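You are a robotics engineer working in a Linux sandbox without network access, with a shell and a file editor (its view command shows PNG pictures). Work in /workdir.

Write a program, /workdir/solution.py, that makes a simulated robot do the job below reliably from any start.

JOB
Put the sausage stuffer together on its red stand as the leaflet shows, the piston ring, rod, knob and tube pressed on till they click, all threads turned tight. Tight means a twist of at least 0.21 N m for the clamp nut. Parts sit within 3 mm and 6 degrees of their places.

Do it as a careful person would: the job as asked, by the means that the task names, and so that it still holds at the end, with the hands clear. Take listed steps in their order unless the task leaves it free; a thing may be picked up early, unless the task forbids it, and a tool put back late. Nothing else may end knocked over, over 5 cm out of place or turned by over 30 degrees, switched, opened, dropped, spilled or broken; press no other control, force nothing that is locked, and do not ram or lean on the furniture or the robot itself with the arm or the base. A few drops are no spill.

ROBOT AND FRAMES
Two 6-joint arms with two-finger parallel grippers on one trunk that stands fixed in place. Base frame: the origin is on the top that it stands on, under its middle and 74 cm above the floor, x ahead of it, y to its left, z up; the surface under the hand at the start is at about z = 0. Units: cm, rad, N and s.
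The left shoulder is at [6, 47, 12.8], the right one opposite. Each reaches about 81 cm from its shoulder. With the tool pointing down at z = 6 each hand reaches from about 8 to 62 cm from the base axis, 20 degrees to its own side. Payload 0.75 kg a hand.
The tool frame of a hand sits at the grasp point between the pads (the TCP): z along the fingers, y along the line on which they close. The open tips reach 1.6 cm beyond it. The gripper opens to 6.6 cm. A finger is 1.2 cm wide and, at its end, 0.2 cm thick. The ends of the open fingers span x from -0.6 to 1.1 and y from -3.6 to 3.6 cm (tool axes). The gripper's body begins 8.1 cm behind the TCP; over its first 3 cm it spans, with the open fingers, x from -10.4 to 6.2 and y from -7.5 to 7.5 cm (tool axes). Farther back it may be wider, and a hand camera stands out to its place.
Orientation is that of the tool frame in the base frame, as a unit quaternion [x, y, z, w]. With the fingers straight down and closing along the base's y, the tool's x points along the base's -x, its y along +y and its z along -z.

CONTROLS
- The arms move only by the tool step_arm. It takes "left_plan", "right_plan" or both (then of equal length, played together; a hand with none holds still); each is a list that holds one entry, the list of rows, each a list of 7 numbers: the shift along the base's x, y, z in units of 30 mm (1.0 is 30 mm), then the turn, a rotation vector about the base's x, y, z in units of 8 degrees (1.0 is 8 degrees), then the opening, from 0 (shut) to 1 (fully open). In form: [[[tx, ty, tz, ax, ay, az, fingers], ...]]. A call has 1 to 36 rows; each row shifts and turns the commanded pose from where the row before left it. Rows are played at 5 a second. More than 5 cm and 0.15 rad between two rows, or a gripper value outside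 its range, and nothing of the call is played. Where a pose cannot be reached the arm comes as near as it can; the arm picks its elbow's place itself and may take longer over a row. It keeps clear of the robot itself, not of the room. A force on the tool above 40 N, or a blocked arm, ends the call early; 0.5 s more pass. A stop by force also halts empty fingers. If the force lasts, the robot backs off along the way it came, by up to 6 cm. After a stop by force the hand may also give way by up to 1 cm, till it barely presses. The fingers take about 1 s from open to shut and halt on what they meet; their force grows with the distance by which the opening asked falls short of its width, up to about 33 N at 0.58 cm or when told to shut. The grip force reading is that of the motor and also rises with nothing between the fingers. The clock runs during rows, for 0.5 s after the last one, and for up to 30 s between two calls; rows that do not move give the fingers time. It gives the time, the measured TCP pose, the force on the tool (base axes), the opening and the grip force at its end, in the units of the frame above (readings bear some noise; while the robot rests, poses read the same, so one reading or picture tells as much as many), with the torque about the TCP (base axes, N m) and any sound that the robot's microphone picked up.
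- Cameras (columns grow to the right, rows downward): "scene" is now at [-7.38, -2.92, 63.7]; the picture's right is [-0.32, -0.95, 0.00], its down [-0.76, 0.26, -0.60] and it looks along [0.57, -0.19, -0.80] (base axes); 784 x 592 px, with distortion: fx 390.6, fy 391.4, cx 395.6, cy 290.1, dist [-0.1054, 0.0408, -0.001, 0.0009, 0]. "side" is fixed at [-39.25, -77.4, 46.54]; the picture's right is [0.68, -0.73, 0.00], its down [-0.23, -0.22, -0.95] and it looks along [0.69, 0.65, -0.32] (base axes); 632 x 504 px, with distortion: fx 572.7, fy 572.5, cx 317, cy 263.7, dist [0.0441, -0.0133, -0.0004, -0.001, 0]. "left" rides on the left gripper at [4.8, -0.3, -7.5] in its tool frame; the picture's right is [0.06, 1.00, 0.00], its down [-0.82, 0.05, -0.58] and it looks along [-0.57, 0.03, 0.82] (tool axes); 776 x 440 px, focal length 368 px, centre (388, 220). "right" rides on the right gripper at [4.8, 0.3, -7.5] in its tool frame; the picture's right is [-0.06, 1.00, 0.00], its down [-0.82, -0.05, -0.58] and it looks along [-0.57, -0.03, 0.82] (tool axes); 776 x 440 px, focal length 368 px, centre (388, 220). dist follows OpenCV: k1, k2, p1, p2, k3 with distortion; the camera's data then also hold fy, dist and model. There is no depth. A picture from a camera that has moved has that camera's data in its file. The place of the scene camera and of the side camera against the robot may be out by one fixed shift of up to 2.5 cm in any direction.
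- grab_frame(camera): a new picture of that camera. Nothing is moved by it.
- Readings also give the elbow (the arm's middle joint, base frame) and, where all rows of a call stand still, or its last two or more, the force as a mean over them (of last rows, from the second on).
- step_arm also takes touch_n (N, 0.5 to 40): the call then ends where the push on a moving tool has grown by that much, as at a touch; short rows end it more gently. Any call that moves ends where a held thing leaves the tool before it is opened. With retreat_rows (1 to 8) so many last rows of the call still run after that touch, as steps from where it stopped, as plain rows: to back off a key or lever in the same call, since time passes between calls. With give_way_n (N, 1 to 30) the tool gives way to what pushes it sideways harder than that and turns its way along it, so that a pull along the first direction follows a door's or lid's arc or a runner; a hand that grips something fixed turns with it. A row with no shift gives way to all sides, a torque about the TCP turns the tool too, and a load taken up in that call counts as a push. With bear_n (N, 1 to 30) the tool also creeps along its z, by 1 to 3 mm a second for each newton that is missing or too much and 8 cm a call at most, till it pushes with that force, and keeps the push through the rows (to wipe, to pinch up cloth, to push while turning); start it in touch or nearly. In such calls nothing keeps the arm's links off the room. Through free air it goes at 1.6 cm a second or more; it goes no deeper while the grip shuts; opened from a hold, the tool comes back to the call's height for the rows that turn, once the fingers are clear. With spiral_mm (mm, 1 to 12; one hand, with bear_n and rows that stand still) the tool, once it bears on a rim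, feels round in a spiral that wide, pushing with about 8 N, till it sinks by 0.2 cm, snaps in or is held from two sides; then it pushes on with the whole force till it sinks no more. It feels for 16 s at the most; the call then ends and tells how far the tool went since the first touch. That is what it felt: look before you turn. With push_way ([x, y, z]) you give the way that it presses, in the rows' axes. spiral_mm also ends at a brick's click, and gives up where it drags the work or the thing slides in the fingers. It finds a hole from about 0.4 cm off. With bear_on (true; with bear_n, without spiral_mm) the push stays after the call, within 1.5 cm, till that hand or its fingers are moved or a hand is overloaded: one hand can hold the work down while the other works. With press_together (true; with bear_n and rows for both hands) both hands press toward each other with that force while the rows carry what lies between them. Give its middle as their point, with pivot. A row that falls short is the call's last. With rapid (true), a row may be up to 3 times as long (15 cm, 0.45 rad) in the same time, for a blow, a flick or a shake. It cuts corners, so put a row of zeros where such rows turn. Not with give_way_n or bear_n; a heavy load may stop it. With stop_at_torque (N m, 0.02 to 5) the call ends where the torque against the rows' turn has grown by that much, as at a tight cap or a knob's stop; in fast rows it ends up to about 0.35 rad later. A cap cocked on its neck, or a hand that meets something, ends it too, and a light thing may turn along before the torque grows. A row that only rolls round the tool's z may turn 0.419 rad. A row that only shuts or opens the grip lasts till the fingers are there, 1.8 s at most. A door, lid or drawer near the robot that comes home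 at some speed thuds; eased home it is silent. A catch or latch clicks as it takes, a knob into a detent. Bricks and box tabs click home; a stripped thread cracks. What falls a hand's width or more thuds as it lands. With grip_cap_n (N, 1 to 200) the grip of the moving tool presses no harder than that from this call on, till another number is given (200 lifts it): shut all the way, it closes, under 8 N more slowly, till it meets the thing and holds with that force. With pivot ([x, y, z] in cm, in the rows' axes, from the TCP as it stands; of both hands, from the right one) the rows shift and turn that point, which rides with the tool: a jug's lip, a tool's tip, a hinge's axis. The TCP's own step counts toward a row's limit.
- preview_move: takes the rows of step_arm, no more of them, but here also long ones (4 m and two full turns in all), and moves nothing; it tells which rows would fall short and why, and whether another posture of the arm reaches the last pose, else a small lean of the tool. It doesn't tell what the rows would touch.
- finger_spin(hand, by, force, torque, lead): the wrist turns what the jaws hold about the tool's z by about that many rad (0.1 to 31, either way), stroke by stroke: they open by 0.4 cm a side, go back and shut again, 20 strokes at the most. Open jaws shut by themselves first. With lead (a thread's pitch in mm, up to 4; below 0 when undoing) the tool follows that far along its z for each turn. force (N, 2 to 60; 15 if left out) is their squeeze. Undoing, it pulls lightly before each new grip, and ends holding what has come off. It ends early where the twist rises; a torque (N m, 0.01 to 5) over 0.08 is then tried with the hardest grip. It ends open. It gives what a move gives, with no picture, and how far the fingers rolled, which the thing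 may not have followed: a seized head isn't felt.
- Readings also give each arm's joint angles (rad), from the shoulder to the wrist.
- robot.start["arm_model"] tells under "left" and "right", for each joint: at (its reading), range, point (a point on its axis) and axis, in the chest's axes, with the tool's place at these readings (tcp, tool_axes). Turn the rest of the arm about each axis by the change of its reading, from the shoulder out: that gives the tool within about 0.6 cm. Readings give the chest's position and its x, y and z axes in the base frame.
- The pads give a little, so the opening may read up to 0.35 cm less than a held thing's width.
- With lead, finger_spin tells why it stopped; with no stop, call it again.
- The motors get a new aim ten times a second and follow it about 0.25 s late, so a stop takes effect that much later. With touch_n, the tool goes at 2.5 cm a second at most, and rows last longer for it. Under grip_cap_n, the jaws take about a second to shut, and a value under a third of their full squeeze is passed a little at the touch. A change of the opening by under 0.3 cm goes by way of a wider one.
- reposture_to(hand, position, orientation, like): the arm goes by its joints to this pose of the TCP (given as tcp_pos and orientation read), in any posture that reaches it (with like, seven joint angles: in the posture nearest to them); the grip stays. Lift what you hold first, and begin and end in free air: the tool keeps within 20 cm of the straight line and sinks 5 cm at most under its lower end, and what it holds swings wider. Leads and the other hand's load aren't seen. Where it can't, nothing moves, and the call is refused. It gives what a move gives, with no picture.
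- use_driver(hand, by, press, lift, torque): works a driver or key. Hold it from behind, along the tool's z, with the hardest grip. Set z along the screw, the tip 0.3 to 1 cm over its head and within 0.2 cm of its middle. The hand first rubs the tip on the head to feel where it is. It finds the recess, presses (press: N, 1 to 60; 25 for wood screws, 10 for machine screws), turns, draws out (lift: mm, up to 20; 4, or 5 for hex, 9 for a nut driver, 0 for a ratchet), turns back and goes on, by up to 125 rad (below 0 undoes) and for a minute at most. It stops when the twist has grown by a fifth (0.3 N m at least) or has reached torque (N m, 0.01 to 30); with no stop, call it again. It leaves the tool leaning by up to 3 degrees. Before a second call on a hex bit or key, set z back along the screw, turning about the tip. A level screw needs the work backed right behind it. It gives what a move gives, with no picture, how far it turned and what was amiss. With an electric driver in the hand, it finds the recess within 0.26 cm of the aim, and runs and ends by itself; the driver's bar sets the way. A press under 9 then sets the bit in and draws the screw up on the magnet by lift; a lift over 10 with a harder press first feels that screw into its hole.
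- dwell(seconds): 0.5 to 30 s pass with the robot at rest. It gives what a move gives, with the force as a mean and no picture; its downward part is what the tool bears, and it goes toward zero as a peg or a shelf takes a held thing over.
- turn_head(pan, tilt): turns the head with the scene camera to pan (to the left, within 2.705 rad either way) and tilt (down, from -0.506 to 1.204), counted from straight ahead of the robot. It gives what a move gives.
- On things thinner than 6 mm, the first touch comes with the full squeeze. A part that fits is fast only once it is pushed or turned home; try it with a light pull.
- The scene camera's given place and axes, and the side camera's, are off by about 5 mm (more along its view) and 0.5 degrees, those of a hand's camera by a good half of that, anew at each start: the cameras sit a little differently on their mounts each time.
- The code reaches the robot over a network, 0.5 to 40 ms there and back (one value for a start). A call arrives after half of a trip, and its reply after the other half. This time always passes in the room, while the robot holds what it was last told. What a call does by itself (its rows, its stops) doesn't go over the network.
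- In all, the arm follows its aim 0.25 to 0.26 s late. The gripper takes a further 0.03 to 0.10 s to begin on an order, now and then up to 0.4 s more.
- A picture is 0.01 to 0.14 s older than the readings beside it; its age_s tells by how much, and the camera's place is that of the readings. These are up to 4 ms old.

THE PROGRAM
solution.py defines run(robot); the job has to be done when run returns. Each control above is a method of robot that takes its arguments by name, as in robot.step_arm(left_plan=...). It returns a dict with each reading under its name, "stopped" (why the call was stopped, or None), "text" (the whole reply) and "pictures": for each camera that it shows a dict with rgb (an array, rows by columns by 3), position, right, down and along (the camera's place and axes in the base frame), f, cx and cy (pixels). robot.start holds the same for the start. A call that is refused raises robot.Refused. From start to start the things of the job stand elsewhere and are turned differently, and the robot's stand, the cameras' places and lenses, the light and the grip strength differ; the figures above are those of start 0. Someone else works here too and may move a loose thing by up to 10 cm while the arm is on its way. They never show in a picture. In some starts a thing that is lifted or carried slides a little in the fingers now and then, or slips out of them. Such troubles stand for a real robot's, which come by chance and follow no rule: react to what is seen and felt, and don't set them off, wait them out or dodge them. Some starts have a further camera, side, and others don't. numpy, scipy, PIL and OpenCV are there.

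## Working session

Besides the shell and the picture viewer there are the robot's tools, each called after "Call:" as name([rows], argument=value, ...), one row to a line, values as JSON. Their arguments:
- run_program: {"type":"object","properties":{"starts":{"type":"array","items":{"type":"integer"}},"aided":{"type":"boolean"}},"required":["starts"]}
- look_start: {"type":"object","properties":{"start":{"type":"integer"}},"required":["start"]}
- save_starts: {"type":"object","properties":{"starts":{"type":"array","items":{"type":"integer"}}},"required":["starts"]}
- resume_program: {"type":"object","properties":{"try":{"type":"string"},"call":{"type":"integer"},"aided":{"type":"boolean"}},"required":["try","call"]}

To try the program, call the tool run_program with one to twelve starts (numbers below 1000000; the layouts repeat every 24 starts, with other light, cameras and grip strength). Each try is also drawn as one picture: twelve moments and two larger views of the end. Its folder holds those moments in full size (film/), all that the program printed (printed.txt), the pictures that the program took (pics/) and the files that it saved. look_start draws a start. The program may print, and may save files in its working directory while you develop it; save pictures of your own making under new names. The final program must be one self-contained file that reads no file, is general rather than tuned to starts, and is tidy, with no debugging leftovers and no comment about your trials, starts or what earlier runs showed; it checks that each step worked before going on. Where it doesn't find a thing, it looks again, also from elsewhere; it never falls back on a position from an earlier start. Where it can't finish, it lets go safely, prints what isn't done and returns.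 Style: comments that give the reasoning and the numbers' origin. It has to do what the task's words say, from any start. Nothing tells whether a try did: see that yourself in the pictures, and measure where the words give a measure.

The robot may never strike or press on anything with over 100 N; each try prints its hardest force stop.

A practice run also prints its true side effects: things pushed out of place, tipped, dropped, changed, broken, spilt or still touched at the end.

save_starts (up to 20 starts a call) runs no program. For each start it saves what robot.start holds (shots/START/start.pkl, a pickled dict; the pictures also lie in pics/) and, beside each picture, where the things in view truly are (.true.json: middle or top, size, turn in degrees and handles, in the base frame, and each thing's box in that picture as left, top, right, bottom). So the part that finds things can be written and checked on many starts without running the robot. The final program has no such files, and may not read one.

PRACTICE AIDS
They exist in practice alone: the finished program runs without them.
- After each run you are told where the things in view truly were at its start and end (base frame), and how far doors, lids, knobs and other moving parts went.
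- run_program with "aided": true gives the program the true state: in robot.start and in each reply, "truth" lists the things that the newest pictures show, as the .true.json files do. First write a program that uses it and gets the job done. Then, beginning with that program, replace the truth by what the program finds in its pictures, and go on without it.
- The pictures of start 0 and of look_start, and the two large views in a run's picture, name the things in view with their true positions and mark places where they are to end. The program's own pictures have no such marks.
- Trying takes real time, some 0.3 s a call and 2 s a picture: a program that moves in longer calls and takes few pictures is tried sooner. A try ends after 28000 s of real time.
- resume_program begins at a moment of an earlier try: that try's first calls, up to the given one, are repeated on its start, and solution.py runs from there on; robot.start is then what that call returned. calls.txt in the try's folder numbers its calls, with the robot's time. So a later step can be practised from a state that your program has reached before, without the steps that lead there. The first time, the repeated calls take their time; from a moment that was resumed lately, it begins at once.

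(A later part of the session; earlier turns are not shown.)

```bash
cd /workdir; grep " X " runs/011_start0/trace.txt | sed 's/  */ /g' | cut -c1-150
```

```text
 X zero t2.4 lag [ 3.2 -14.2 1.2 -5.3 -0.2 -3.3] dq [ 3.8 0.2 0.5 0.6 -0.8 -3.6] mm [-0.86 0.79 -0.22] [ 3. -0. 1. 0. -0. -4.]
 X zero t3.1 lag [ 3.2 -14. 1.1 -5.3 -0.3 -3.3] dq [ 3.8 0.1 0.7 0.7 -0.7 -3.6] mm [-0.92 0.73 -0.21] [ 3. -0. 1. 0. -0. -4.]
 X zero t3.8 lag [ 2.8 -13.6 -0.1 -5.3 0. -2.9] dq [ 4.2 -0.3 1.8 0.7 -1. -4. ] mm [-1.08 0.67 -0.43] [ 3. -0. 3. 0. -0. -4.]
 X zero t4.5 lag [ 2.9 -13.6 -0.3 -5.3 -0. -2.9] dq [ 4.1 -0.3 2. 0.6 -1. -4. ] mm [-1.08 0.61 -0.49] [ 3. -0. 3. 0. -0. -4.]
 X zero t5.3 lag [ 2.7 -13.6 -0.3 -5.1 -0.3 -2.9] dq [ 4.3 -0.3 2.1 0.5 -0.7 -4. ] mm [-1.13 0.59 -0.53] [ 3. -0. 3. 0. -0. -4.]
 X j0 1 t6.0 lag [ 3.7 -12.7 -1. -4.6 -0.1 -3.1] dq [ 5.3 -1.2 2.8 -0. -0.9 -3.8] mm [-1.41 0.52 -0.48] [ 5. -2. 3. 0. -0. -4.]
 X j0 1 t6.7 lag [ 4. -12.1 -1.9 -4.7 -0. -3. ] dq [ 7. -1.8 3.6 0.1 -1. -3.8] mm [-1.92 0.63 -0.57] [ 7. -2. 4. 0. -0. -4.]
 X j0 1 t7.4 lag [ 4.1 -12. -1.8 -4.8 -0.1 -3.4] dq [ 8.9 -2. 3.5 0.2 -0.9 -3.4] mm [-2.37 0.91 -0.5 ] [ 9. -2. 4. 0. -0. -4.]
 X j0 1 t8.2 lag [ 5.9 -11.9 -1.2 -4.9 -0. -3.5] dq [ 9.1 -2.1 3. 0.3 -1. -3.4] mm [-2.38 1.02 -0.31] [ 9. -2. 4. 0. -0. -4.]
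 X j0 1 t8.9 lag [ 6.5 -12.2 -1.7 -5.2 -0.2 -3. ] dq [10.5 -1.7 3.5 0.6 -0.8 -3.9] mm [-2.77 1.24 -0.55] [10. -2. 4. 0. -0. -4.]
 X j0 1 t9.6 lag [ 6.7 -12.2 -1.7 -5. -0.2 -2.8] dq [12.3 -1.7 3.5 0.4 -0.8 -4. ] mm [-3.13 1.49 -0.55] [12. -2. 4. 0. -0. -4.]
 X j0 1 t10.3 lag [ 8.6 -12.1 -1.8 -5.1 -0.3 -2.9] dq [12.4 -1.8 3.5 0.5 -0.7 -4. ] mm [-3.19 1.49 -0.55] [12. -2. 4. 0. -0. -4.]
 X j0 1 t11.1 lag [ 6.8 -10.7 -2.3 -4.9 -0.1 -3.2] dq [16.3 -3.2 4. 0.3 -0.9 -3.6] mm [-4.17 1.85 -0.31] [16. -4. 4. 0. -0. -4.]
 X j0 -1 t11.8 lag [ 4.8 -10.7 -2.3 -4.9 -0.1 -3.2] dq [16.3 -3.2 4. 0.3 -0.9 -3.6] mm [-4.17 1.85 -0.31] [16. -4. 4. 0. -0. -4.]
 X j0 -1 t12.5 lag [ 2.5 -10.4 -2.2 -4.8 0. 2. ] dq [16.6 -3.5 3.9 0.1 -1. -8.8] mm [-4.23 1.86 -0.2 ] [16. -4. 4. 0. -0. -9.]
 X j0 -1 t13.3 lag [ 0.5 -10.3 -2.1 -4.8 -0. 2. ] dq [16.6 -3.6 3.8 0.1 -1. -8.8] mm [-4.23 1.86 -0.13] [16. -4. 4. 0. -0. -9.]
 X j0 -1 t14.0 lag [ -1.4 -10.3 -1.9 -4.7 0. 2. ] dq [16.4 -3.6 3.6 0.1 -1. -8.9] mm [-4.17 1.86 -0.07] [16. -4. 4. 0. -0. -9.]
 X j0 -1 t14.7 lag [ -3.3 -10.1 -1.8 -4.6 -0.1 0. ] dq [16.4 -3.8 3.6 0. -0.9 -6.9] mm [-4.18 1.79 -0. ] [16. -4. 4. 0. -0. -7.]
 X j0 -1 t15.4 lag [ -1.7 -10.2 -1.9 -5.2 -0.4 -0.1] dq [12.7 -3.8 3.6 0.5 -0.6 -6.7] mm [-3.48 1.24 -0.04] [12. -4. 4. 0. -0. -7.]
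 X j0 -1 t16.2 lag [-0.5 -9.3 -2.4 -4.9 -0.1 0.1] dq [ 9.5 -4.7 4.1 0.3 -0.8 -7. ] mm [-2.84 0.58 0.07] [ 9. -6. 4. 0. -0. -7.]
 X j0 -1 t16.9 lag [-2.3 -9.1 -2.3 -4.8 -0.2 0.2] dq [ 9.3 -4.8 4. 0.2 -0.8 -7. ] mm [-2.78 0.52 0.14] [ 9. -6. 4. 0. -0. -7.]
 X j1 1 t17.6 lag [-2.7 -2.9 -2.3 -3.3 -0.1 -1.1] dq [ 9.7 -5. 4. -1.4 -0.9 -5.7] mm [-2.63 0.38 0.18] [ 9. -6. 4. -2. -0. -6.]
 X j1 1 t18.3 lag [-2. 3.3 -2.6 -3. 1.3 -1.4] dq [ 9.1 -5.2 4.4 -1.6 -2.3 -5.5] mm [-2.34 0.41 0.14] [ 9. -6. 4. -2. -2. -6.]
 X j1 1 t19.2 lag [ 2.1 9.2 -2.1 -4.7 -0.4 1.8] dq [ 4.9 -5.1 3.8 0.1 -0.6 -8.6] mm [-1.85 -0.24 0.27] [ 5. -6. 4. 0. -0. -9.]
 X j1 1 t19.9 lag [ 2. 11.2 -2. -4.6 -0.1 0.2] dq [ 5. -1.1 3.7 -0. -0.9 -7. ] mm [-1.41 0.37 -0.79] [ 5. -2. 4. 0. -0. -7.]
 X j1 1 t20.6 lag [ 1.6 11. -2.1 -4.7 -0.4 0.1] dq [ 5.4 5.1 3.8 0.1 -0.5 -6.9] mm [-0.94 1.24 -2.5 ] [ 5. 5. 4. 0. -0. -7.]
 X j1 1 t21.4 lag [ 1.6 11.4 -2. -4.6 -0.1 0.1] dq [ 5.4 10.7 3.7 -0.1 -0.9 -7. ] mm [-0.32 2.04 -3.99] [ 5. 10. 4. 0. -0. -7.]
 X j1 1 t22.1 lag [ 1.4 11. -1.6 -3.2 -0.5 0.1] dq [ 5.6 17.1 3.3 -1.4 -0.5 -7. ] mm [ 0.44 2.76 -5.62] [ 5. 17. 4. -2. -0. -7.]
 X j1 1 t22.8 lag [ 1.6 11.8 -1.9 -3.2 -0.3 0.2] dq [ 5.4 22.2 3.6 -1.4 -0.7 -7. ] mm [ 1. 3.41 -7.13] [ 5. 22. 4. -2. -0. -7.]
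 X j1 -1 t23.5 lag [ 1.8 5.8 -1.9 -3.3 -0.3 -0.2] dq [ 5.2 22.2 3.6 -1.3 -0.7 -6.7] mm [ 1.03 3.38 -7.13] [ 5. 22. 4. -2. -0. -7.]
 X j1 -1 t24.3 lag [ 2. -0.2 -1.7 -2.9 0. -0.1] dq [ 5. 22.2 3.5 -1.7 -1. -6.7] mm [ 1.18 3.39 -7.09] [ 5. 22. 4. -2. -0. -7.]
 X j1 -1 t25.0 lag [ 1.9 -6.3 -1.8 -2.7 -0.1 -0.2] dq [ 5.1 22.4 3.5 -2. -0.9 -6.7] mm [ 1.18 3.36 -7.13] [ 5. 22. 4. -2. -0. -7.]
 X j1 -1 t25.7 lag [ 2.1 -12.1 -1.8 -2.9 -0.1 -0.1] dq [ 4.9 22.1 3.6 -1.8 -0.9 -6.7] mm [ 1.18 3.33 -7.09] [ 5. 22. 4. -2. -0. -7.]
 X j1 -1 t26.4 lag [ 4.1 -18. -1.7 -3.4 -0.1 1.9] dq [ 3. 22.1 3.4 -1.2 -0.9 -8.7] mm [ 1.54 3.09 -7.02] [ 2. 22. 4. -2. -0. -9.]
 X j1 -1 t27.2 lag [ 4.2 -20.5 -1.3 -3.4 -0.3 1.9] dq [ 2.9 18.6 3. -1.2 -0.7 -8.7] mm [ 1.23 2.62 -5.95] [ 2. 19. 4. -2. -0. -9.]
 X j1 -1 t27.9 lag [ 4.6 -19.8 -0.9 -3.1 -0. 2. ] dq [ 2.5 11.8 2.6 -1.6 -1. -8.8] mm [ 0.79 1.69 -3.99] [ 2. 12. 4. -2. -0. -9.]
 X j1 -1 t28.6 lag [ 4.5 -19.2 -1.6 -3.2 -0.2 1.9] dq [ 2.5 5.2 3.3 -1.4 -0.8 -8.8] mm [ 0.02 0.72 -2.38] [ 2. 5. 4. -2. -0. -9.]
 X j2 1 t29.4 lag [ 4.6 -17.2 2.2 -3.2 -0.1 1.9] dq [ 2.5 3.3 3.5 -1.4 -0.9 -8.8] mm [-0.17 0.45 -1.91] [ 2. 3. 4. -2. -0. -9.]
 X j2 1 t30.1 lag [ 4.6 -13.7 2.7 -3.2 -0.1 2. ] dq [ 2.4 -0.2 7. -1.4 -0.9 -8.8] mm [-0.78 -0.44 -2. ] [ 2. -0. 8. -2. -0. -9.]
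 X j2 1 t30.8 lag [ 3.3 -13.5 5. -3.3 -0.3 2.1] dq [ 3.7 -0.4 8.7 -1.4 -0.7 -8.9] mm [-1.26 -0.47 -2.42] [ 3. -0. 10. -2. -0. -9.]
 X j2 1 t31.5 lag [ 2.8 -12.9 6.8 -3.3 -0.1 2. ] dq [ 4.2 -1. 11. -1.4 -0.9 -8.8] mm [-1.58 -0.69 -2.93] [ 3. -2. 11. -2. -0. -9.]
 X j2 1 t32.3 lag [ -0. -12.4 4.8 -2.9 1.4 -0.2] dq [ 7. -1.6 16.9 -1.8 -2.4 -6.7] mm [-2.5 -0.78 -4.52] [ 7. -2. 17. -2. -2. -7.]
 X j2 1 t33.0 lag [ -0.8 -12.3 3.9 -3.1 1.3 0.2] dq [ 7.8 -1.6 21.9 -1.6 -2.3 -7. ] mm [-3.12 -1.23 -5.95] [ 7. -2. 22. -2. -2. -7.]
 X j2 1 t33.7 lag [ -2.4 -12.3 4.4 -0.7 1.3 -0.1] dq [ 9.4 -1.6 25.3 -3.9 -2.3 -6.8] mm [-3.4 -1.65 -6.95] [ 9. -2. 25. -4. -2. -7.]
 X j2 1 t34.4 lag [ -2.5 -11.7 0.3 -1.2 3.2 -0.1] dq [ 9.5 -2.3 33.4 -3.4 -4.2 -6.8] mm [-4. -2.28 -9.13] [ 9. -2. 34. -4. -4. -7.]
 X j2 -1 t35.2 lag [ -2.4 -11.7 -3.9 -1.1 3.2 -0.1] dq [ 9.4 -2.3 33.7 -3.5 -4.2 -6.8] mm [-3.99 -2.34 -9.2 ] [ 9. -2. 34. -4. -4. -7.]
 X j2 -1 t35.9 lag [ -2.4 -10.7 -7.8 -1.2 2. -0.1] dq [ 9.5 -3.2 33.5 -3.5 -3. -6.8] mm [-4.22 -2.63 -8.9 ] [ 9. -4. 34. -4. -2. -7.]
 X j2 -1 t36.6 lag [ -1.4 -10.4 -11.4 -1.7 1.9 0.1] dq [ 8.4 -3.5 33.1 -3. -2.9 -7. ] mm [-4.09 -2.74 -8.7 ] [ 7. -4. 34. -4. -2. -7.]
 X j2 -1 t37.4 lag [ -1.5 -10.3 -12.1 -1.5 2.1 0.1] dq [ 8.5 -3.7 29.9 -3.1 -3.1 -7. ] mm [-3.79 -2.36 -7.71] [ 7. -4. 31. -4. -2. -7.]
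 X j2 -1 t38.1 lag [ -1.4 -10.8 -11.4 -1.9 1.8 -0. ] dq [ 8.4 -3.1 25.2 -2.8 -2.8 -6.9] mm [-3.42 -1.77 -6.5 ] [ 7. -4. 25. -4. -2. -7.]
 X j2 -1 t38.8 lag [ -1. -9.9 -11.2 -1.1 2. 0.1] dq [ 8. -4.1 20.9 -3.5 -3. -7. ] mm [-2.93 -1.53 -5.01] [ 7. -4. 22. -4. -2. -7.]
 X j2 -1 t39.5 lag [ -0.8 -10.2 -11.5 -1.4 1.6 0.1] dq [ 7.9 -3.7 17.2 -3.3 -2.6 -7. ] mm [-2.65 -1.12 -4.03] [ 7. -4. 18. -4. -2. -7.]
 X j2 -1 t40.2 lag [ -0.5 -10. -9.6 -2.6 1.2 0.1] dq [ 7.5 -3.9 11.3 -2. -2.2 -7. ] mm [-2.38 -0.48 -2.25] [ 7. -4. 11. -2. -2. -7.]
 X j3 1 t41.0 lag [ -0.3 -10. -9.3 -0.8 1. 0.2] dq [ 7.3 -3.9 11. -1.9 -2. -7. ] mm [-2.35 -0.49 -2.16] [ 7. -4. 11. -2. -2. -7.]
 X j3 1 t41.7 lag [-0.4 -9.5 -8.8 1.1 1.4 0.1] dq [ 7.4 -4.4 10.5 -1.8 -2.3 -7. ] mm [-2.34 -0.41 -1.89] [ 7. -4. 11. -2. -2. -7.]
 X j3 1 t42.4 lag [-0.3 -8.8 -8.2 3.2 1.5 0.2] dq [ 7.3 -5.2 9.9 -1.8 -2.5 -7. ] mm [-2.34 -0.43 -1.51] [ 7. -6. 10. -2. -2. -7.]
 X j3 1 t43.2 lag [-0.6 -8.7 -8. -2. 1.6 0.3] dq [ 7.6 -5.3 9.8 5.4 -2.6 -7.2] mm [-3.52 0.44 -1.42] [ 7. -6. 10. 5. -2. -7.]
 X j3 1 t43.9 lag [-0.7 -8.7 -7.8 -0.1 1.7 0.3] dq [ 7.7 -5.3 9.6 5.4 -2.7 -7.1] mm [-3.52 0.5 -1.36] [ 7. -6. 10. 5. -2. -7.]
 X j3 1 t44.6 lag [-0.7 -8.6 -7.7 1.9 1.7 0.3] dq [ 7.7 -5.4 9.4 5.4 -2.6 -7.1] mm [-3.53 0.49 -1.3 ] [ 7. -6. 10. 5. -2. -7.]
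 X j3 1 t45.3 lag [-0.7 -8.1 -7.4 3.9 2. 0.3] dq [ 7.7 -5.8 9.1 5.5 -3. -7.1] mm [-3.51 0.52 -1.08] [ 7. -6. 10. 5. -2. -7.]
 X j3 1 t46.1 lag [-0.8 -8.1 -6.2 1.1 1.3 0. ] dq [ 7.8 -5.8 7.9 10.2 -2.3 -6.9] mm [-4.27 1.1 -0.73] [ 7. -6. 8. 10. -2. -7.]
 X j3 -1 t46.8 lag [-0.8 -7.9 -5.9 -0.9 1.2 0. ] dq [ 7.8 -6. 7.7 10.2 -2.2 -6.9] mm [-4.28 1.09 -0.6 ] [ 7. -6. 8. 10. -2. -7.]
 X j3 -1 t47.5 lag [ 1.3 -7.7 -5.8 -3.2 1.4 -0.1] dq [ 5.7 -6.2 7.5 10.5 -2.3 -6.8] mm [-3.87 0.8 -0.49] [ 5. -6. 8. 10. -2. -7.]
 X j3 -1 t48.2 lag [ 1.3 -7.5 -5.5 -5.2 1.3 -0.1] dq [ 5.7 -6.4 7.3 10.5 -2.3 -6.8] mm [-3.87 0.79 -0.36] [ 5. -6. 8. 10. -2. -7.]
 X j3 -1 t49.0 lag [ 1.5 -7.1 -5.8 -7. 1.4 -0. ] dq [ 5.5 -6.9 7.5 10.4 -2.4 -6.9] mm [-3.85 0.68 -0.31] [ 5. -7. 8. 10. -2. -7.]
 X j3 -1 t49.7 lag [ 4.3 -7.7 -4.7 -9.2 1.2 3.7] dq [ 2.7 -6.2 6.4 10.6 -2.2 -10.6] mm [-3.15 0.45 -0.16] [ 2. -7. 6. 10. -2. -11.]
 X j3 -1 t50.5 lag [ 4.4 -7.5 -4.3 -2.3 1.3 3.8] dq [ 2.6 -6.4 6. 1.6 -2.3 -10.6] mm [-1.68 -0.56 -0.01] [ 2. -7. 6. 1. -2. -11.]
 X j3 -1 t51.3 lag [ 4.3 -7.3 -4.1 -4.6 1.5 3.7] dq [ 2.7 -6.6 5.8 2. -2.5 -10.6] mm [-1.75 -0.48 0.09] [ 2. -7. 6. 1. -2. -11.]
 X j3 -1 t52.0 lag [ 4.3 -7.1 -3.9 -6.4 1.8 3.7] dq [ 2.7 -6.8 5.6 1.7 -2.8 -10.6] mm [-1.67 -0.48 0.19] [ 2. -7. 6. 1. -2. -11.]
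 X j4 1 t52.7 lag [ 4.4 -7.2 -3.4 -6. 2.1 3.8] dq [ 2.6 -6.8 5.1 1.4 -1.1 -10.6] mm [-1.75 -0.74 0.34] [ 2. -7. 6. 1. -0. -11.]
 X j4 1 t53.4 lag [ 4.3 -7.1 -3.5 -6.1 4. 3.7] dq [ 2.7 -6.8 5.2 1.4 -1. -10.6] mm [-1.81 -0.74 0.34] [ 2. -7. 6. 1. -0. -11.]
 X j4 1 t54.2 lag [ 3.8 -7.1 -3.5 -5.8 6. 3.7] dq [ 3.2 -6.8 5.2 1.2 -1. -10.5] mm [-1.88 -0.69 0.34] [ 3. -7. 6. 1. -0. -11.]
 X j4 1 t54.9 lag [ 3.8 -6.9 -3.6 -5.9 7.9 3.6] dq [ 3.3 -7. 5.3 1.2 -0.9 -10.5] mm [-1.94 -0.75 0.34] [ 3. -7. 6. 1. -0. -11.]
 X j4 1 t55.6 lag [ 3.8 -6.8 -3.7 -5.8 9.8 3.7] dq [ 3.2 -7.1 5.4 1.2 -0.8 -10.5] mm [-1.94 -0.81 0.35] [ 3. -7. 6. 1. -0. -11.]
 X j4 1 t56.4 lag [ 3.5 -5.6 -4.5 -3.1 4.8 3.7] dq [ 3.5 -8.3 6.2 -1.5 6.3 -10.6] mm [-2.59 -2.45 0.41] [ 3. -9. 6. -2. 7. -11.]
 X j4 1 t57.1 lag [ 3.6 -5.5 -4.6 -3.1 6.7 3.7] dq [ 3.4 -8.4 6.3 -1.6 6.3 -10.6] mm [-2.59 -2.51 0.42] [ 3. -9. 6. -2. 7. -11.]
 X j4 1 t57.8 lag [ 3.6 -5.3 -4.6 -3.1 8.5 3.7] dq [ 3.5 -8.7 6.3 -1.6 6.6 -10.6] mm [-2.65 -2.57 0.49] [ 3. -9. 6. -2. 7. -11.]
 X j4 -1 t58.5 lag [ 3.4 -5.2 -4.7 -3.2 6.4 3.7] dq [ 3.6 -8.7 6.4 -1.5 6.6 -10.6] mm [-2.71 -2.57 0.49] [ 3. -9. 6. -2. 7. -11.]
 X j4 -1 t59.3 lag [ 3.3 -5.2 -4.7 -3.1 4.4 4.1] dq [ 3.8 -8.7 6.4 -1.5 6.6 -10.9] mm [-2.74 -2.55 0.49] [ 3. -9. 6. -2. 7. -11.]
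 X j4 -1 t60.0 lag [ 1.2 -5.3 -4.3 -3. -0.7 3.6] dq [ 5.9 -8.6 6. -1.7 9.7 -10.5] mm [-3.5 -2.68 0.59] [ 5. -9. 6. -2. 10. -11.]
 X j4 -1 t60.7 lag [ 1.2 -5.1 -3.9 -3.3 -2.5 3.6] dq [ 5.8 -8.9 5.6 -1.3 9.5 -10.5] mm [-3.51 -2.6 0.75] [ 5. -9. 6. -2. 10. -11.]
 X j4 -1 t61.4 lag [ 1.2 -4.8 -3.8 -3.4 -2.4 3.6] dq [ 5.8 -9.1 5.5 -1.3 7.4 -10.5] mm [-3.3 -2.28 0.84] [ 5. -9. 6. -2. 8. -11.]
 X j4 -1 t62.2 lag [ 1.2 -4.8 -3.8 -3.4 -4.4 3.6] dq [ 5.8 -9.1 5.5 -1.3 7.4 -10.5] mm [-3.3 -2.28 0.84] [ 5. -9. 6. -2. 8. -11.]
 X j4 -1 t62.9 lag [ 1.3 -5.2 -2.7 -3.3 -6.8 3.6] dq [ 5.7 -8.7 4.4 -1.4 7.8 -10.5] mm [-3.18 -2.19 1.06] [ 5. -9. 4. -2. 8. -11.]
 X j4 -1 t63.6 lag [ 1.2 -5.2 -2.5 -3.3 -8.7 3.6] dq [ 5.8 -8.7 4.2 -1.3 7.7 -10.5] mm [-3.18 -2.14 1.12] [ 5. -9. 4. -2. 8. -11.]
 X j5 1 t64.3 lag [ 1.5 -5.2 -1.9 -3.2 -7.2 0.5] dq [ 5.5 -8.7 3.6 -1.4 6.2 -5.4] mm [-2.88 -1.89 1.29] [ 5. -9. 4. -2. 7. -6.]
 X j5 1 t65.1 lag [ 1.5 -5. -1.7 -2.8 -5.1 2.5] dq [ 5.6 -8.9 3.5 -1.9 4.1 -5.4] mm [-2.57 -1.6 1.39] [ 5. -9. 4. -2. 5. -6.]
 X j5 1 t65.8 lag [ 1.5 -5. -1.7 -2.8 -5.1 4.5] dq [ 5.6 -8.9 3.5 -1.9 4.1 -5.4] mm [-2.57 -1.6 1.39] [ 5. -9. 4. -2. 5. -6.]
 X j5 1 t66.5 lag [-0.3 -5.2 -1.5 -2.7 0.3 -2.3] dq [ 7.3 -8.7 3.2 -1.9 -1.3 3.4] mm [-2.28 -0.41 1.4 ] [ 7. -9. 4. -2. -0. 3.]
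 X j5 1 t67.2 lag [-0.3 -4.1 -2.4 -2.7 1.8 -0.3] dq [ 7.3 -9.9 4.1 -2. -2.8 3.4] mm [-2.29 -0.41 1.47] [ 7. -11. 4. -2. -2. 3.]
 X j5 1 t68.0 lag [-0.3 -4.1 -2.4 -2.7 1.8 1.7] dq [ 7.3 -9.9 4.1 -2. -2.8 3.4] mm [-2.29 -0.41 1.47] [ 7. -11. 4. -2. -2. 3.]
 X j5 1 t68.7 lag [-0.4 -3.7 -3.5 -2.8 2.2 3.7] dq [ 7.5 -10.2 5.2 -1.9 -3.2 3.4] mm [-2.41 -0.5 1.25] [ 7. -11. 6. -2. -2. 3.]
 X j5 1 t69.4 lag [-0.3 -3.6 -3.5 -3. 2.4 5.7] dq [ 7.4 -10.4 5.2 -1.6 -3.4 3.4] mm [-2.42 -0.47 1.29] [ 7. -11. 6. -2. -2. 3.]
 X j5 -1 t70.2 lag [-0.3 -3.9 -2.4 -3. 1.9 3.7] dq [ 7.4 -10. 4.1 -1.6 -2.9 3.4] mm [-2.36 -0.39 1.51] [ 7. -11. 4. -2. -2. 3.]
 X j5 -1 t70.9 lag [-0.3 -3.8 -2.3 -3. 1.9 1.7] dq [ 7.4 -10.1 4. -1.6 -2.9 3.4] mm [-2.36 -0.39 1.57] [ 7. -11. 4. -2. -2. 3.]
 X j5 -1 t71.6 lag [-0.8 -3.8 -2. -3.2 2. -2. ] dq [ 7.8 -10.1 3.8 -1.5 -3. 5.1] mm [-2.46 -0.25 1.63] [ 7. -11. 4. -2. -2. 5.]
 X j5 -1 t72.3 lag [-2. -3.7 -1.9 -2.7 1.9 -4.2] dq [ 9. -10.3 3.7 -1.9 -2.9 5.3] mm [-2.66 -0.15 1.7 ] [ 9. -11. 4. -2. -2. 5.]
 X j5 -1 t73.1 lag [-2. -3.5 -1.9 -2.5 2.1 -6.2] dq [ 9.1 -10.4 3.7 -2.1 -3.1 5.3] mm [-2.63 -0.15 1.75] [ 9. -11. 4. -2. -2. 5.]
 X j5 -1 t73.8 lag [-2. -3.5 -1.9 -2.5 2.1 -8.2] dq [ 9.1 -10.4 3.7 -2.1 -3.1 5.3] mm [-2.63 -0.15 1.75] [ 9. -11. 4. -2. -2. 5.]
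 X j5 -1 t74.5 lag [-2.5 -3.7 -1.9 -1.3 2. -5. ] dq [ 9.5 -10.2 3.6 -3.3 -3. 0.1] mm [-2.53 -0.21 1.7 ] [ 9. -11. 4. -4. -2. 0.]
 X j5 -1 t75.2 lag [-2.5 -3.6 -2. -1.4 1.8 -7. ] dq [ 9.5 -10.4 3.7 -3.3 -2.8 0.1] mm [-2.58 -0.27 1.71] [ 9. -11. 4. -4. -2. 0.]
 X zero4 t76.6 lag [-2.5 -3.2 -3.1 -1.4 2.2 -7. ] dq [ 9.5 -10.7 4.8 -3.3 -3.2 0.1] mm [-2.65 -0.35 1.48] [ 9. -11. 6. -4. -2. 0.]
 X zero4 t77.9 lag [-2.4 -3.1 -3.2 -1.3 2.1 -7. ] dq [ 9.4 -10.8 4.9 -3.3 -3.1 0.1] mm [-2.65 -0.41 1.49] [ 9. -11. 6. -4. -2. 0.]
 X zero4 t79.2 lag [-2.5 -2.1 -3.7 -0.8 2.4 -7. ] dq [ 9.5 -11.8 5.4 -3.8 -3.4 0.1] mm [-2.69 -0.61 1.61] [ 9. -13. 6. -4. -2. 0.]
 X zero4 t80.6 lag [-2.6 -2.1 -3.7 -0.9 2.3 -7. ] dq [ 9.6 -11.9 5.4 -3.8 -3.3 0.1] mm [-2.75 -0.61 1.61] [ 9. -13. 6. -4. -2. 0.]
 X zero4 t81.9 lag [-2.5 -2. -3.8 -0.8 2.2 -7. ] dq [ 9.5 -12. 5.5 -3.8 -3.2 0.1] mm [-2.75 -0.67 1.62] [ 9. -13. 6. -4. -2. 0.]
 X zero4 t83.2 lag [-2.5 -2. -3.8 -0.8 2.2 -7. ] dq [ 9.5 -12. 5.5 -3.8 -3.2 0.1] mm [-2.75 -0.67 1.62] [ 9. -13. 6. -4. -2. 0.]
 X dz t83.9 lag [-2.5 -2.1 -3.9 -0.8 2.3 -7. ] dq [ 9.5 -11.9 5.6 -3.8 -3.3 0.1] mm [-2.75 -0.66 1.55] [ 9. -13. 6. -4. -2. 0.]
 X dz t84.7 lag [-2.4 -1.7 -5.4 -1. 6. -6.9] dq [ 9.4 -12.2 7.2 -3.6 -7. 0.1] mm [-2.48 -0.26 1.2 ] [ 9. -13. 8. -4. -6. 0.]
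 X dz t85.4 lag [-2.4 -1.3 -9.3 -0.8 10.3 -6.9] dq [ 9.4 -12.6 11. -3.9 -11.3 0.1] mm [-2.26 -0.07 0.19] [ 9. -13. 11. -4. -11. 0.]
 X dz t86.1 lag [ -2. -0.9 -12.5 -1.3 10.5 -5.6] dq [ 9. -13. 14.2 -3.3 -11.5 -1.2] mm [-2.54 -0.45 -0.65] [ 9. -13. 15. -4. -11. -2.]
 X dz t86.8 lag [ -1.9 -1.1 -17.5 -0.7 14.1 -5.6] dq [ 8.9 -12.9 19.2 -3.9 -15.1 -1.3] mm [-2.38 -0.48 -2.15] [ 9. -13. 20. -4. -14. -2.]
 X dz t87.6 lag [ -2. -0.8 -19.9 -0.9 18.4 -5.2] dq [ 9. -13.1 21.6 -3.7 -19.4 -1.6] mm [-2.15 -0.04 -2.78] [ 9. -13. 22. -4. -19. -2.]
 X dz t88.3 lag [ -2. -1. -20.1 -0.9 18.5 -5.2] dq [ 9. -12.9 21.9 -3.7 -19.4 -1.6] mm [-2.15 -0.03 -2.91] [ 9. -13. 22. -4. -19. -2.]
 X dz t89.0 lag [ -2. -0.8 -26.7 -0.6 24.4 -5.2] dq [ 9. -13.1 28.5 -4. -25.4 -1.6] mm [-1.97 0.14 -4.81] [ 9. -13. 29. -4. -25. -2.]
 X dz t89.8 lag [ -2.1 0.4 -35.7 -0.7 31.5 -5.3] dq [ 9.2 -14.3 37.4 -3.9 -32.5 -1.6] mm [-2.03 0.14 -7.1 ] [ 9. -14. 38. -4. -32. -2.]
 X dz t90.5 lag [ -2.1 0. -35.8 -0.7 31.7 -5.2] dq [ 9.1 -13.9 37.5 -4. -32.7 -1.6] mm [-1.97 0.2 -7.24] [ 9. -14. 38. -4. -32. -2.]
 X dz5 t92.0 lag [ -2.1 0.2 -56.1 -0.9 47.1 -5.2] dq [ 9.1 -14.1 57.8 -3.8 -48.1 -1.6] mm [ -1.92 0.32 -13.2 ] [ 9. -14. 59. -4. -47. -2.]
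 X dz5 t93.5 lag [ -1.8 -0.3 -75.6 -1. 64.7 -3.6] dq [ 8.8 -13.6 77.3 -3.6 -65.6 -3.3] mm [ -1.52 0.82 -19.1 ] [ 9. -14. 78. -4. -65. -4.]
 X dz5 t95.1 lag [ -2. 2.3 -99.9 -1.1 83.1 -3.6] dq [ 9. -16.2 101.6 -3.5 -84.1 -3.3] mm [ -1.87 0.44 -25.61] [ 9. -16. 102. -4. -84. -4.]
 X dz5 t96.6 lag [ -1.7 3.5 -115.5 -0.7 98.2 -3.5] dq [ 8.8 -17.5 117.2 -4. -99.1 -3.4] mm [ -1.57 0.6 -29.91] [ 9. -18. 118. -4. -98. -4.]
 X dz5 t98.1 lag [ -1.9 5.5 -129.3 -0.9 111.9 -3.5] dq [ 9. -19.4 131. -3.8 -112.9 -3.3] mm [ -1.54 0.79 -33.49] [ 9. -19. 132. -4. -112. -4.]
 X dz5 t99.6 lag [ -1.8 8.3 -150.9 -0.7 129. -3.5] dq [ 8.8 -22.3 152.6 -4. -130. -3.4] mm [ -1.85 0.22 -39.16] [ 9. -23. 153. -4. -129. -4.]
```

```bash
cd /workdir; ls -t v | head -40; for r in runs/00[3-8]*; do echo $r $(ls $r/pics | grep -c left.png) $(ls $r/pics | grep -c right.png); done; ls runs/010_start0 runs/010_start0/film
```

```text
a.png
p22.png
p9.png
p6.png
c22.png
c9.png
c6.png
b.png
runs/003_start0 1 9
runs/004_start0 1 23
runs/005_start0 16 4
runs/006_start0 9 19
runs/007_start1 1 9
runs/007_start2 1 9
runs/007_start22 1 21
runs/007_start3 1 9
runs/007_start6 1 21
runs/007_start9 1 21
runs/008_start0 3 1
runs/010_start0:
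calls.txt
film
film.png
log.pkl
pics
printed.txt
solution.py
trace.txt

runs/010_start0/film:
00_0s.png
01_12s.png
02_24s.png
03_44s.png
04_61s.png
05_75s.png
06_85s.png
07_102s.png
08_116s.png
09_129s.png
10_145s.png
11_160s.png
```

View /workdir/runs/010_start0/film.png

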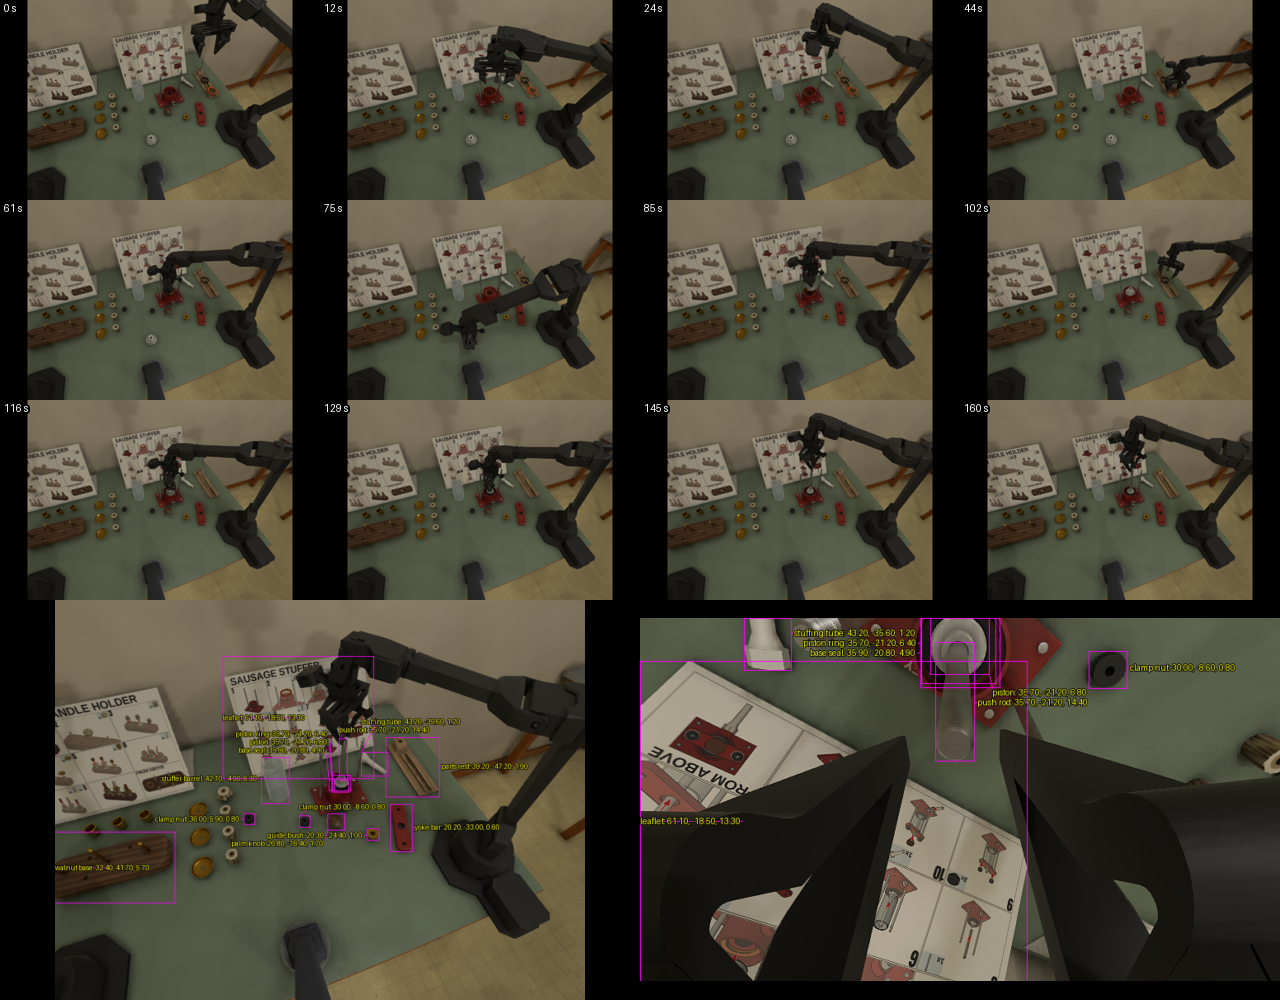

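```bash
cd /workdir; ls runs/005_start0/pics/*left.png runs/006_start0/pics/*left.png runs/008_start0/pics/*left.png | xargs -n1 basename | tr '\n' ' '; cat mont.py; python - <<'E'
import cv2,glob,numpy as np
from mont import mont
f=sorted(glob.glob('runs/006_start0/pics/*left.png'))[1:]+sorted(glob.glob('runs/008_start0/pics/*left.png'))[1:]+sorted(glob.glob('runs/005_start0/pics/*left.png'))[-6:]
ims=[cv2.resize((255*(cv2.imread(x)/255.)**.5).astype(np.uint8),None,fx=.5,fy=.5) for x in f]
for x,i in zip(f,ims): cv2.putText(i,x[5:8]+x[-13:-9],(5,15),0,.5,(0,255,255),1)
while len(ims)%4: ims.append(ims[0]*0)
cv2.imwrite('v/a.png',np.vstack([np.hstack(ims[i:i+4]) for i in range(0,len(ims),4)]))
E
```

```text
000_left.png 011_left.png 014_left.png 018_left.png 021_left.png 025_left.png 028_left.png 033_left.png 036_left.png 040_left.png 043_left.png 047_left.png 052_left.png 055_left.png 063_left.png 065_left.png 000_left.png 008_left.png 012_left.png 015_left.png 019_left.png 022_left.png 026_left.png 029_left.png 033_left.png 000_left.png 004_left.png 006_left.png import sys,cv2,numpy as np
def mont(files,cols,out,scale=1.0,crop=None,labels=None):
    ims=[]
    for i,f in enumerate(files):
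        im=cv2.imread(f) if isinstance(f,str) else f
        if crop: im=im[crop[1]:crop[3],crop[0]:crop[2]]
        im=cv2.resize(im,None,fx=scale,fy=scale,interpolation=cv2.INTER_AREA if scale<1 else cv2.INTER_CUBIC)
        im=im.copy()
        lab=labels[i] if labels else (f if isinstance(f,str) else str(i))
        cv2.putText(im,str(lab)[-30:],(3,14),0,0.45,(0,255,255),1)
        ims.append(im)
    h=max(i.shape[0] for i in ims);w=max(i.shape[1] for i in ims)
    rows=(len(ims)+cols-1)//cols
    M=np.zeros((rows*h,cols*w,3),np.uint8)
    for i,im in enumerate(ims):
        M[(i//cols)*h:(i//cols)*h+im.shape[0],(i%cols)*w:(i%cols)*w+im.shape[1]]=im
    cv2.imwrite(out,M)
if __name__=='__main__':
    mont(sys.argv[4:],int(sys.argv[2]),sys.argv[1],float(sys.argv[3]))
```

View /workdir/v/a.png

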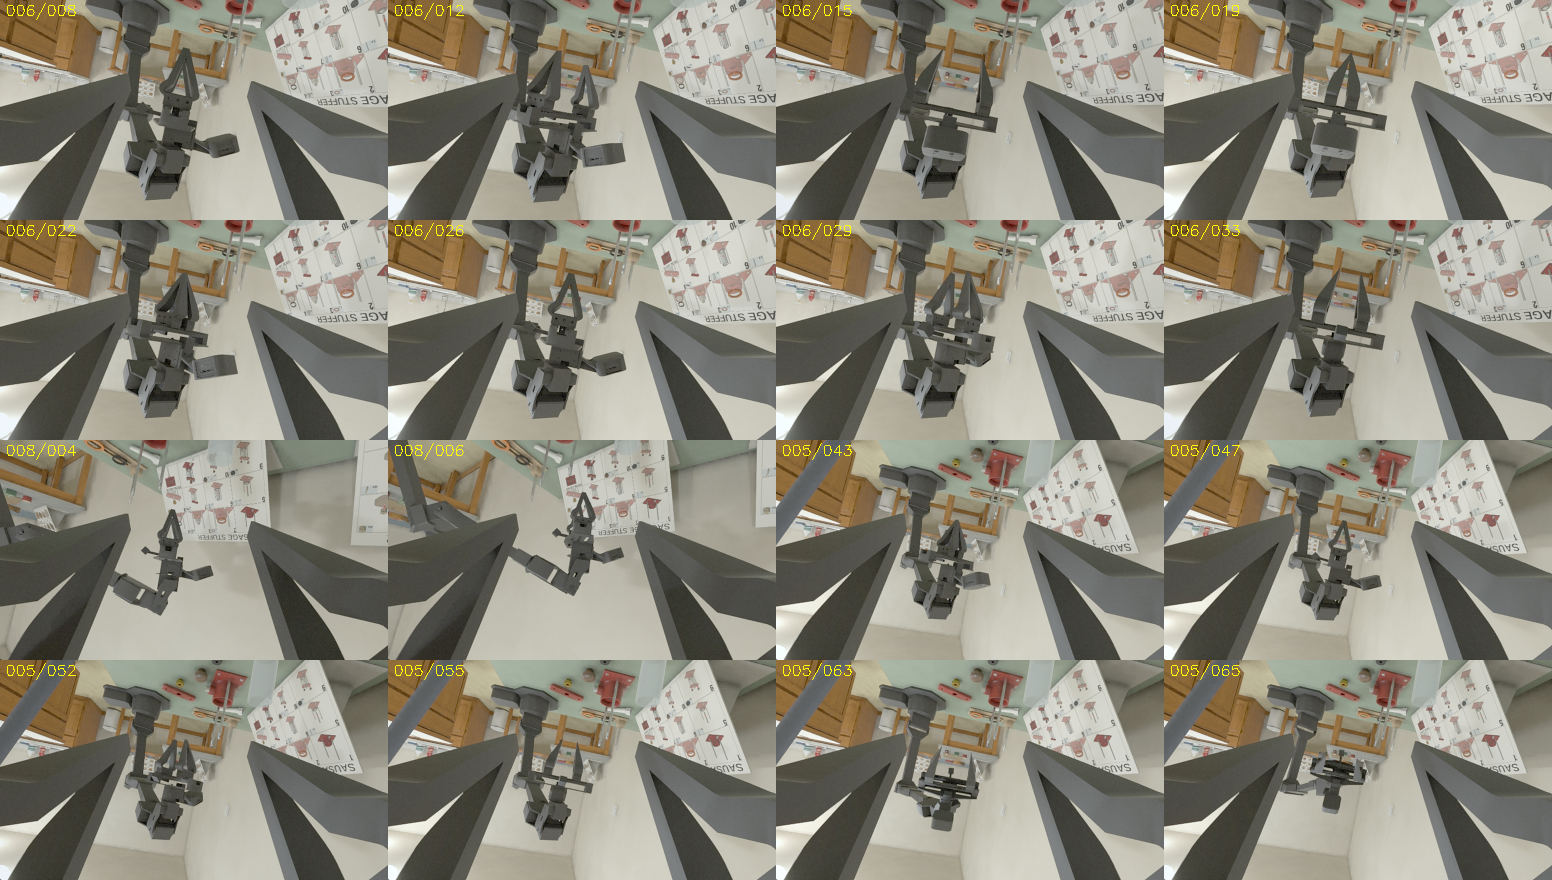

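```bash
cd /workdir; python - <<'E'
import cv2,glob,numpy as np
ims=[]
for f,c in [('005_start0/pics/063',(325,250)),('005_start0/pics/065',(325,235)),('006_start0/pics/029',(355,240)),('006_start0/pics/008',(370,240)),('006_start0/pics/012',(360,240)),('006_start0/pics/033',(355,240))]:
    im=(255*np.clip(cv2.imread(f'runs/{f}_left.png')/120.,0,1)**.6).astype(np.uint8)
    ims.append(cv2.resize(cv2.getRectSubPix(im,(170,170),c),None,fx=3,fy=3,interpolation=cv2.INTER_CUBIC))
cv2.imwrite('v/a.png',np.vstack([np.hstack(ims[i:i+3]) for i in range(0,len(ims),3)]))
E
```

```text
(no output)
```

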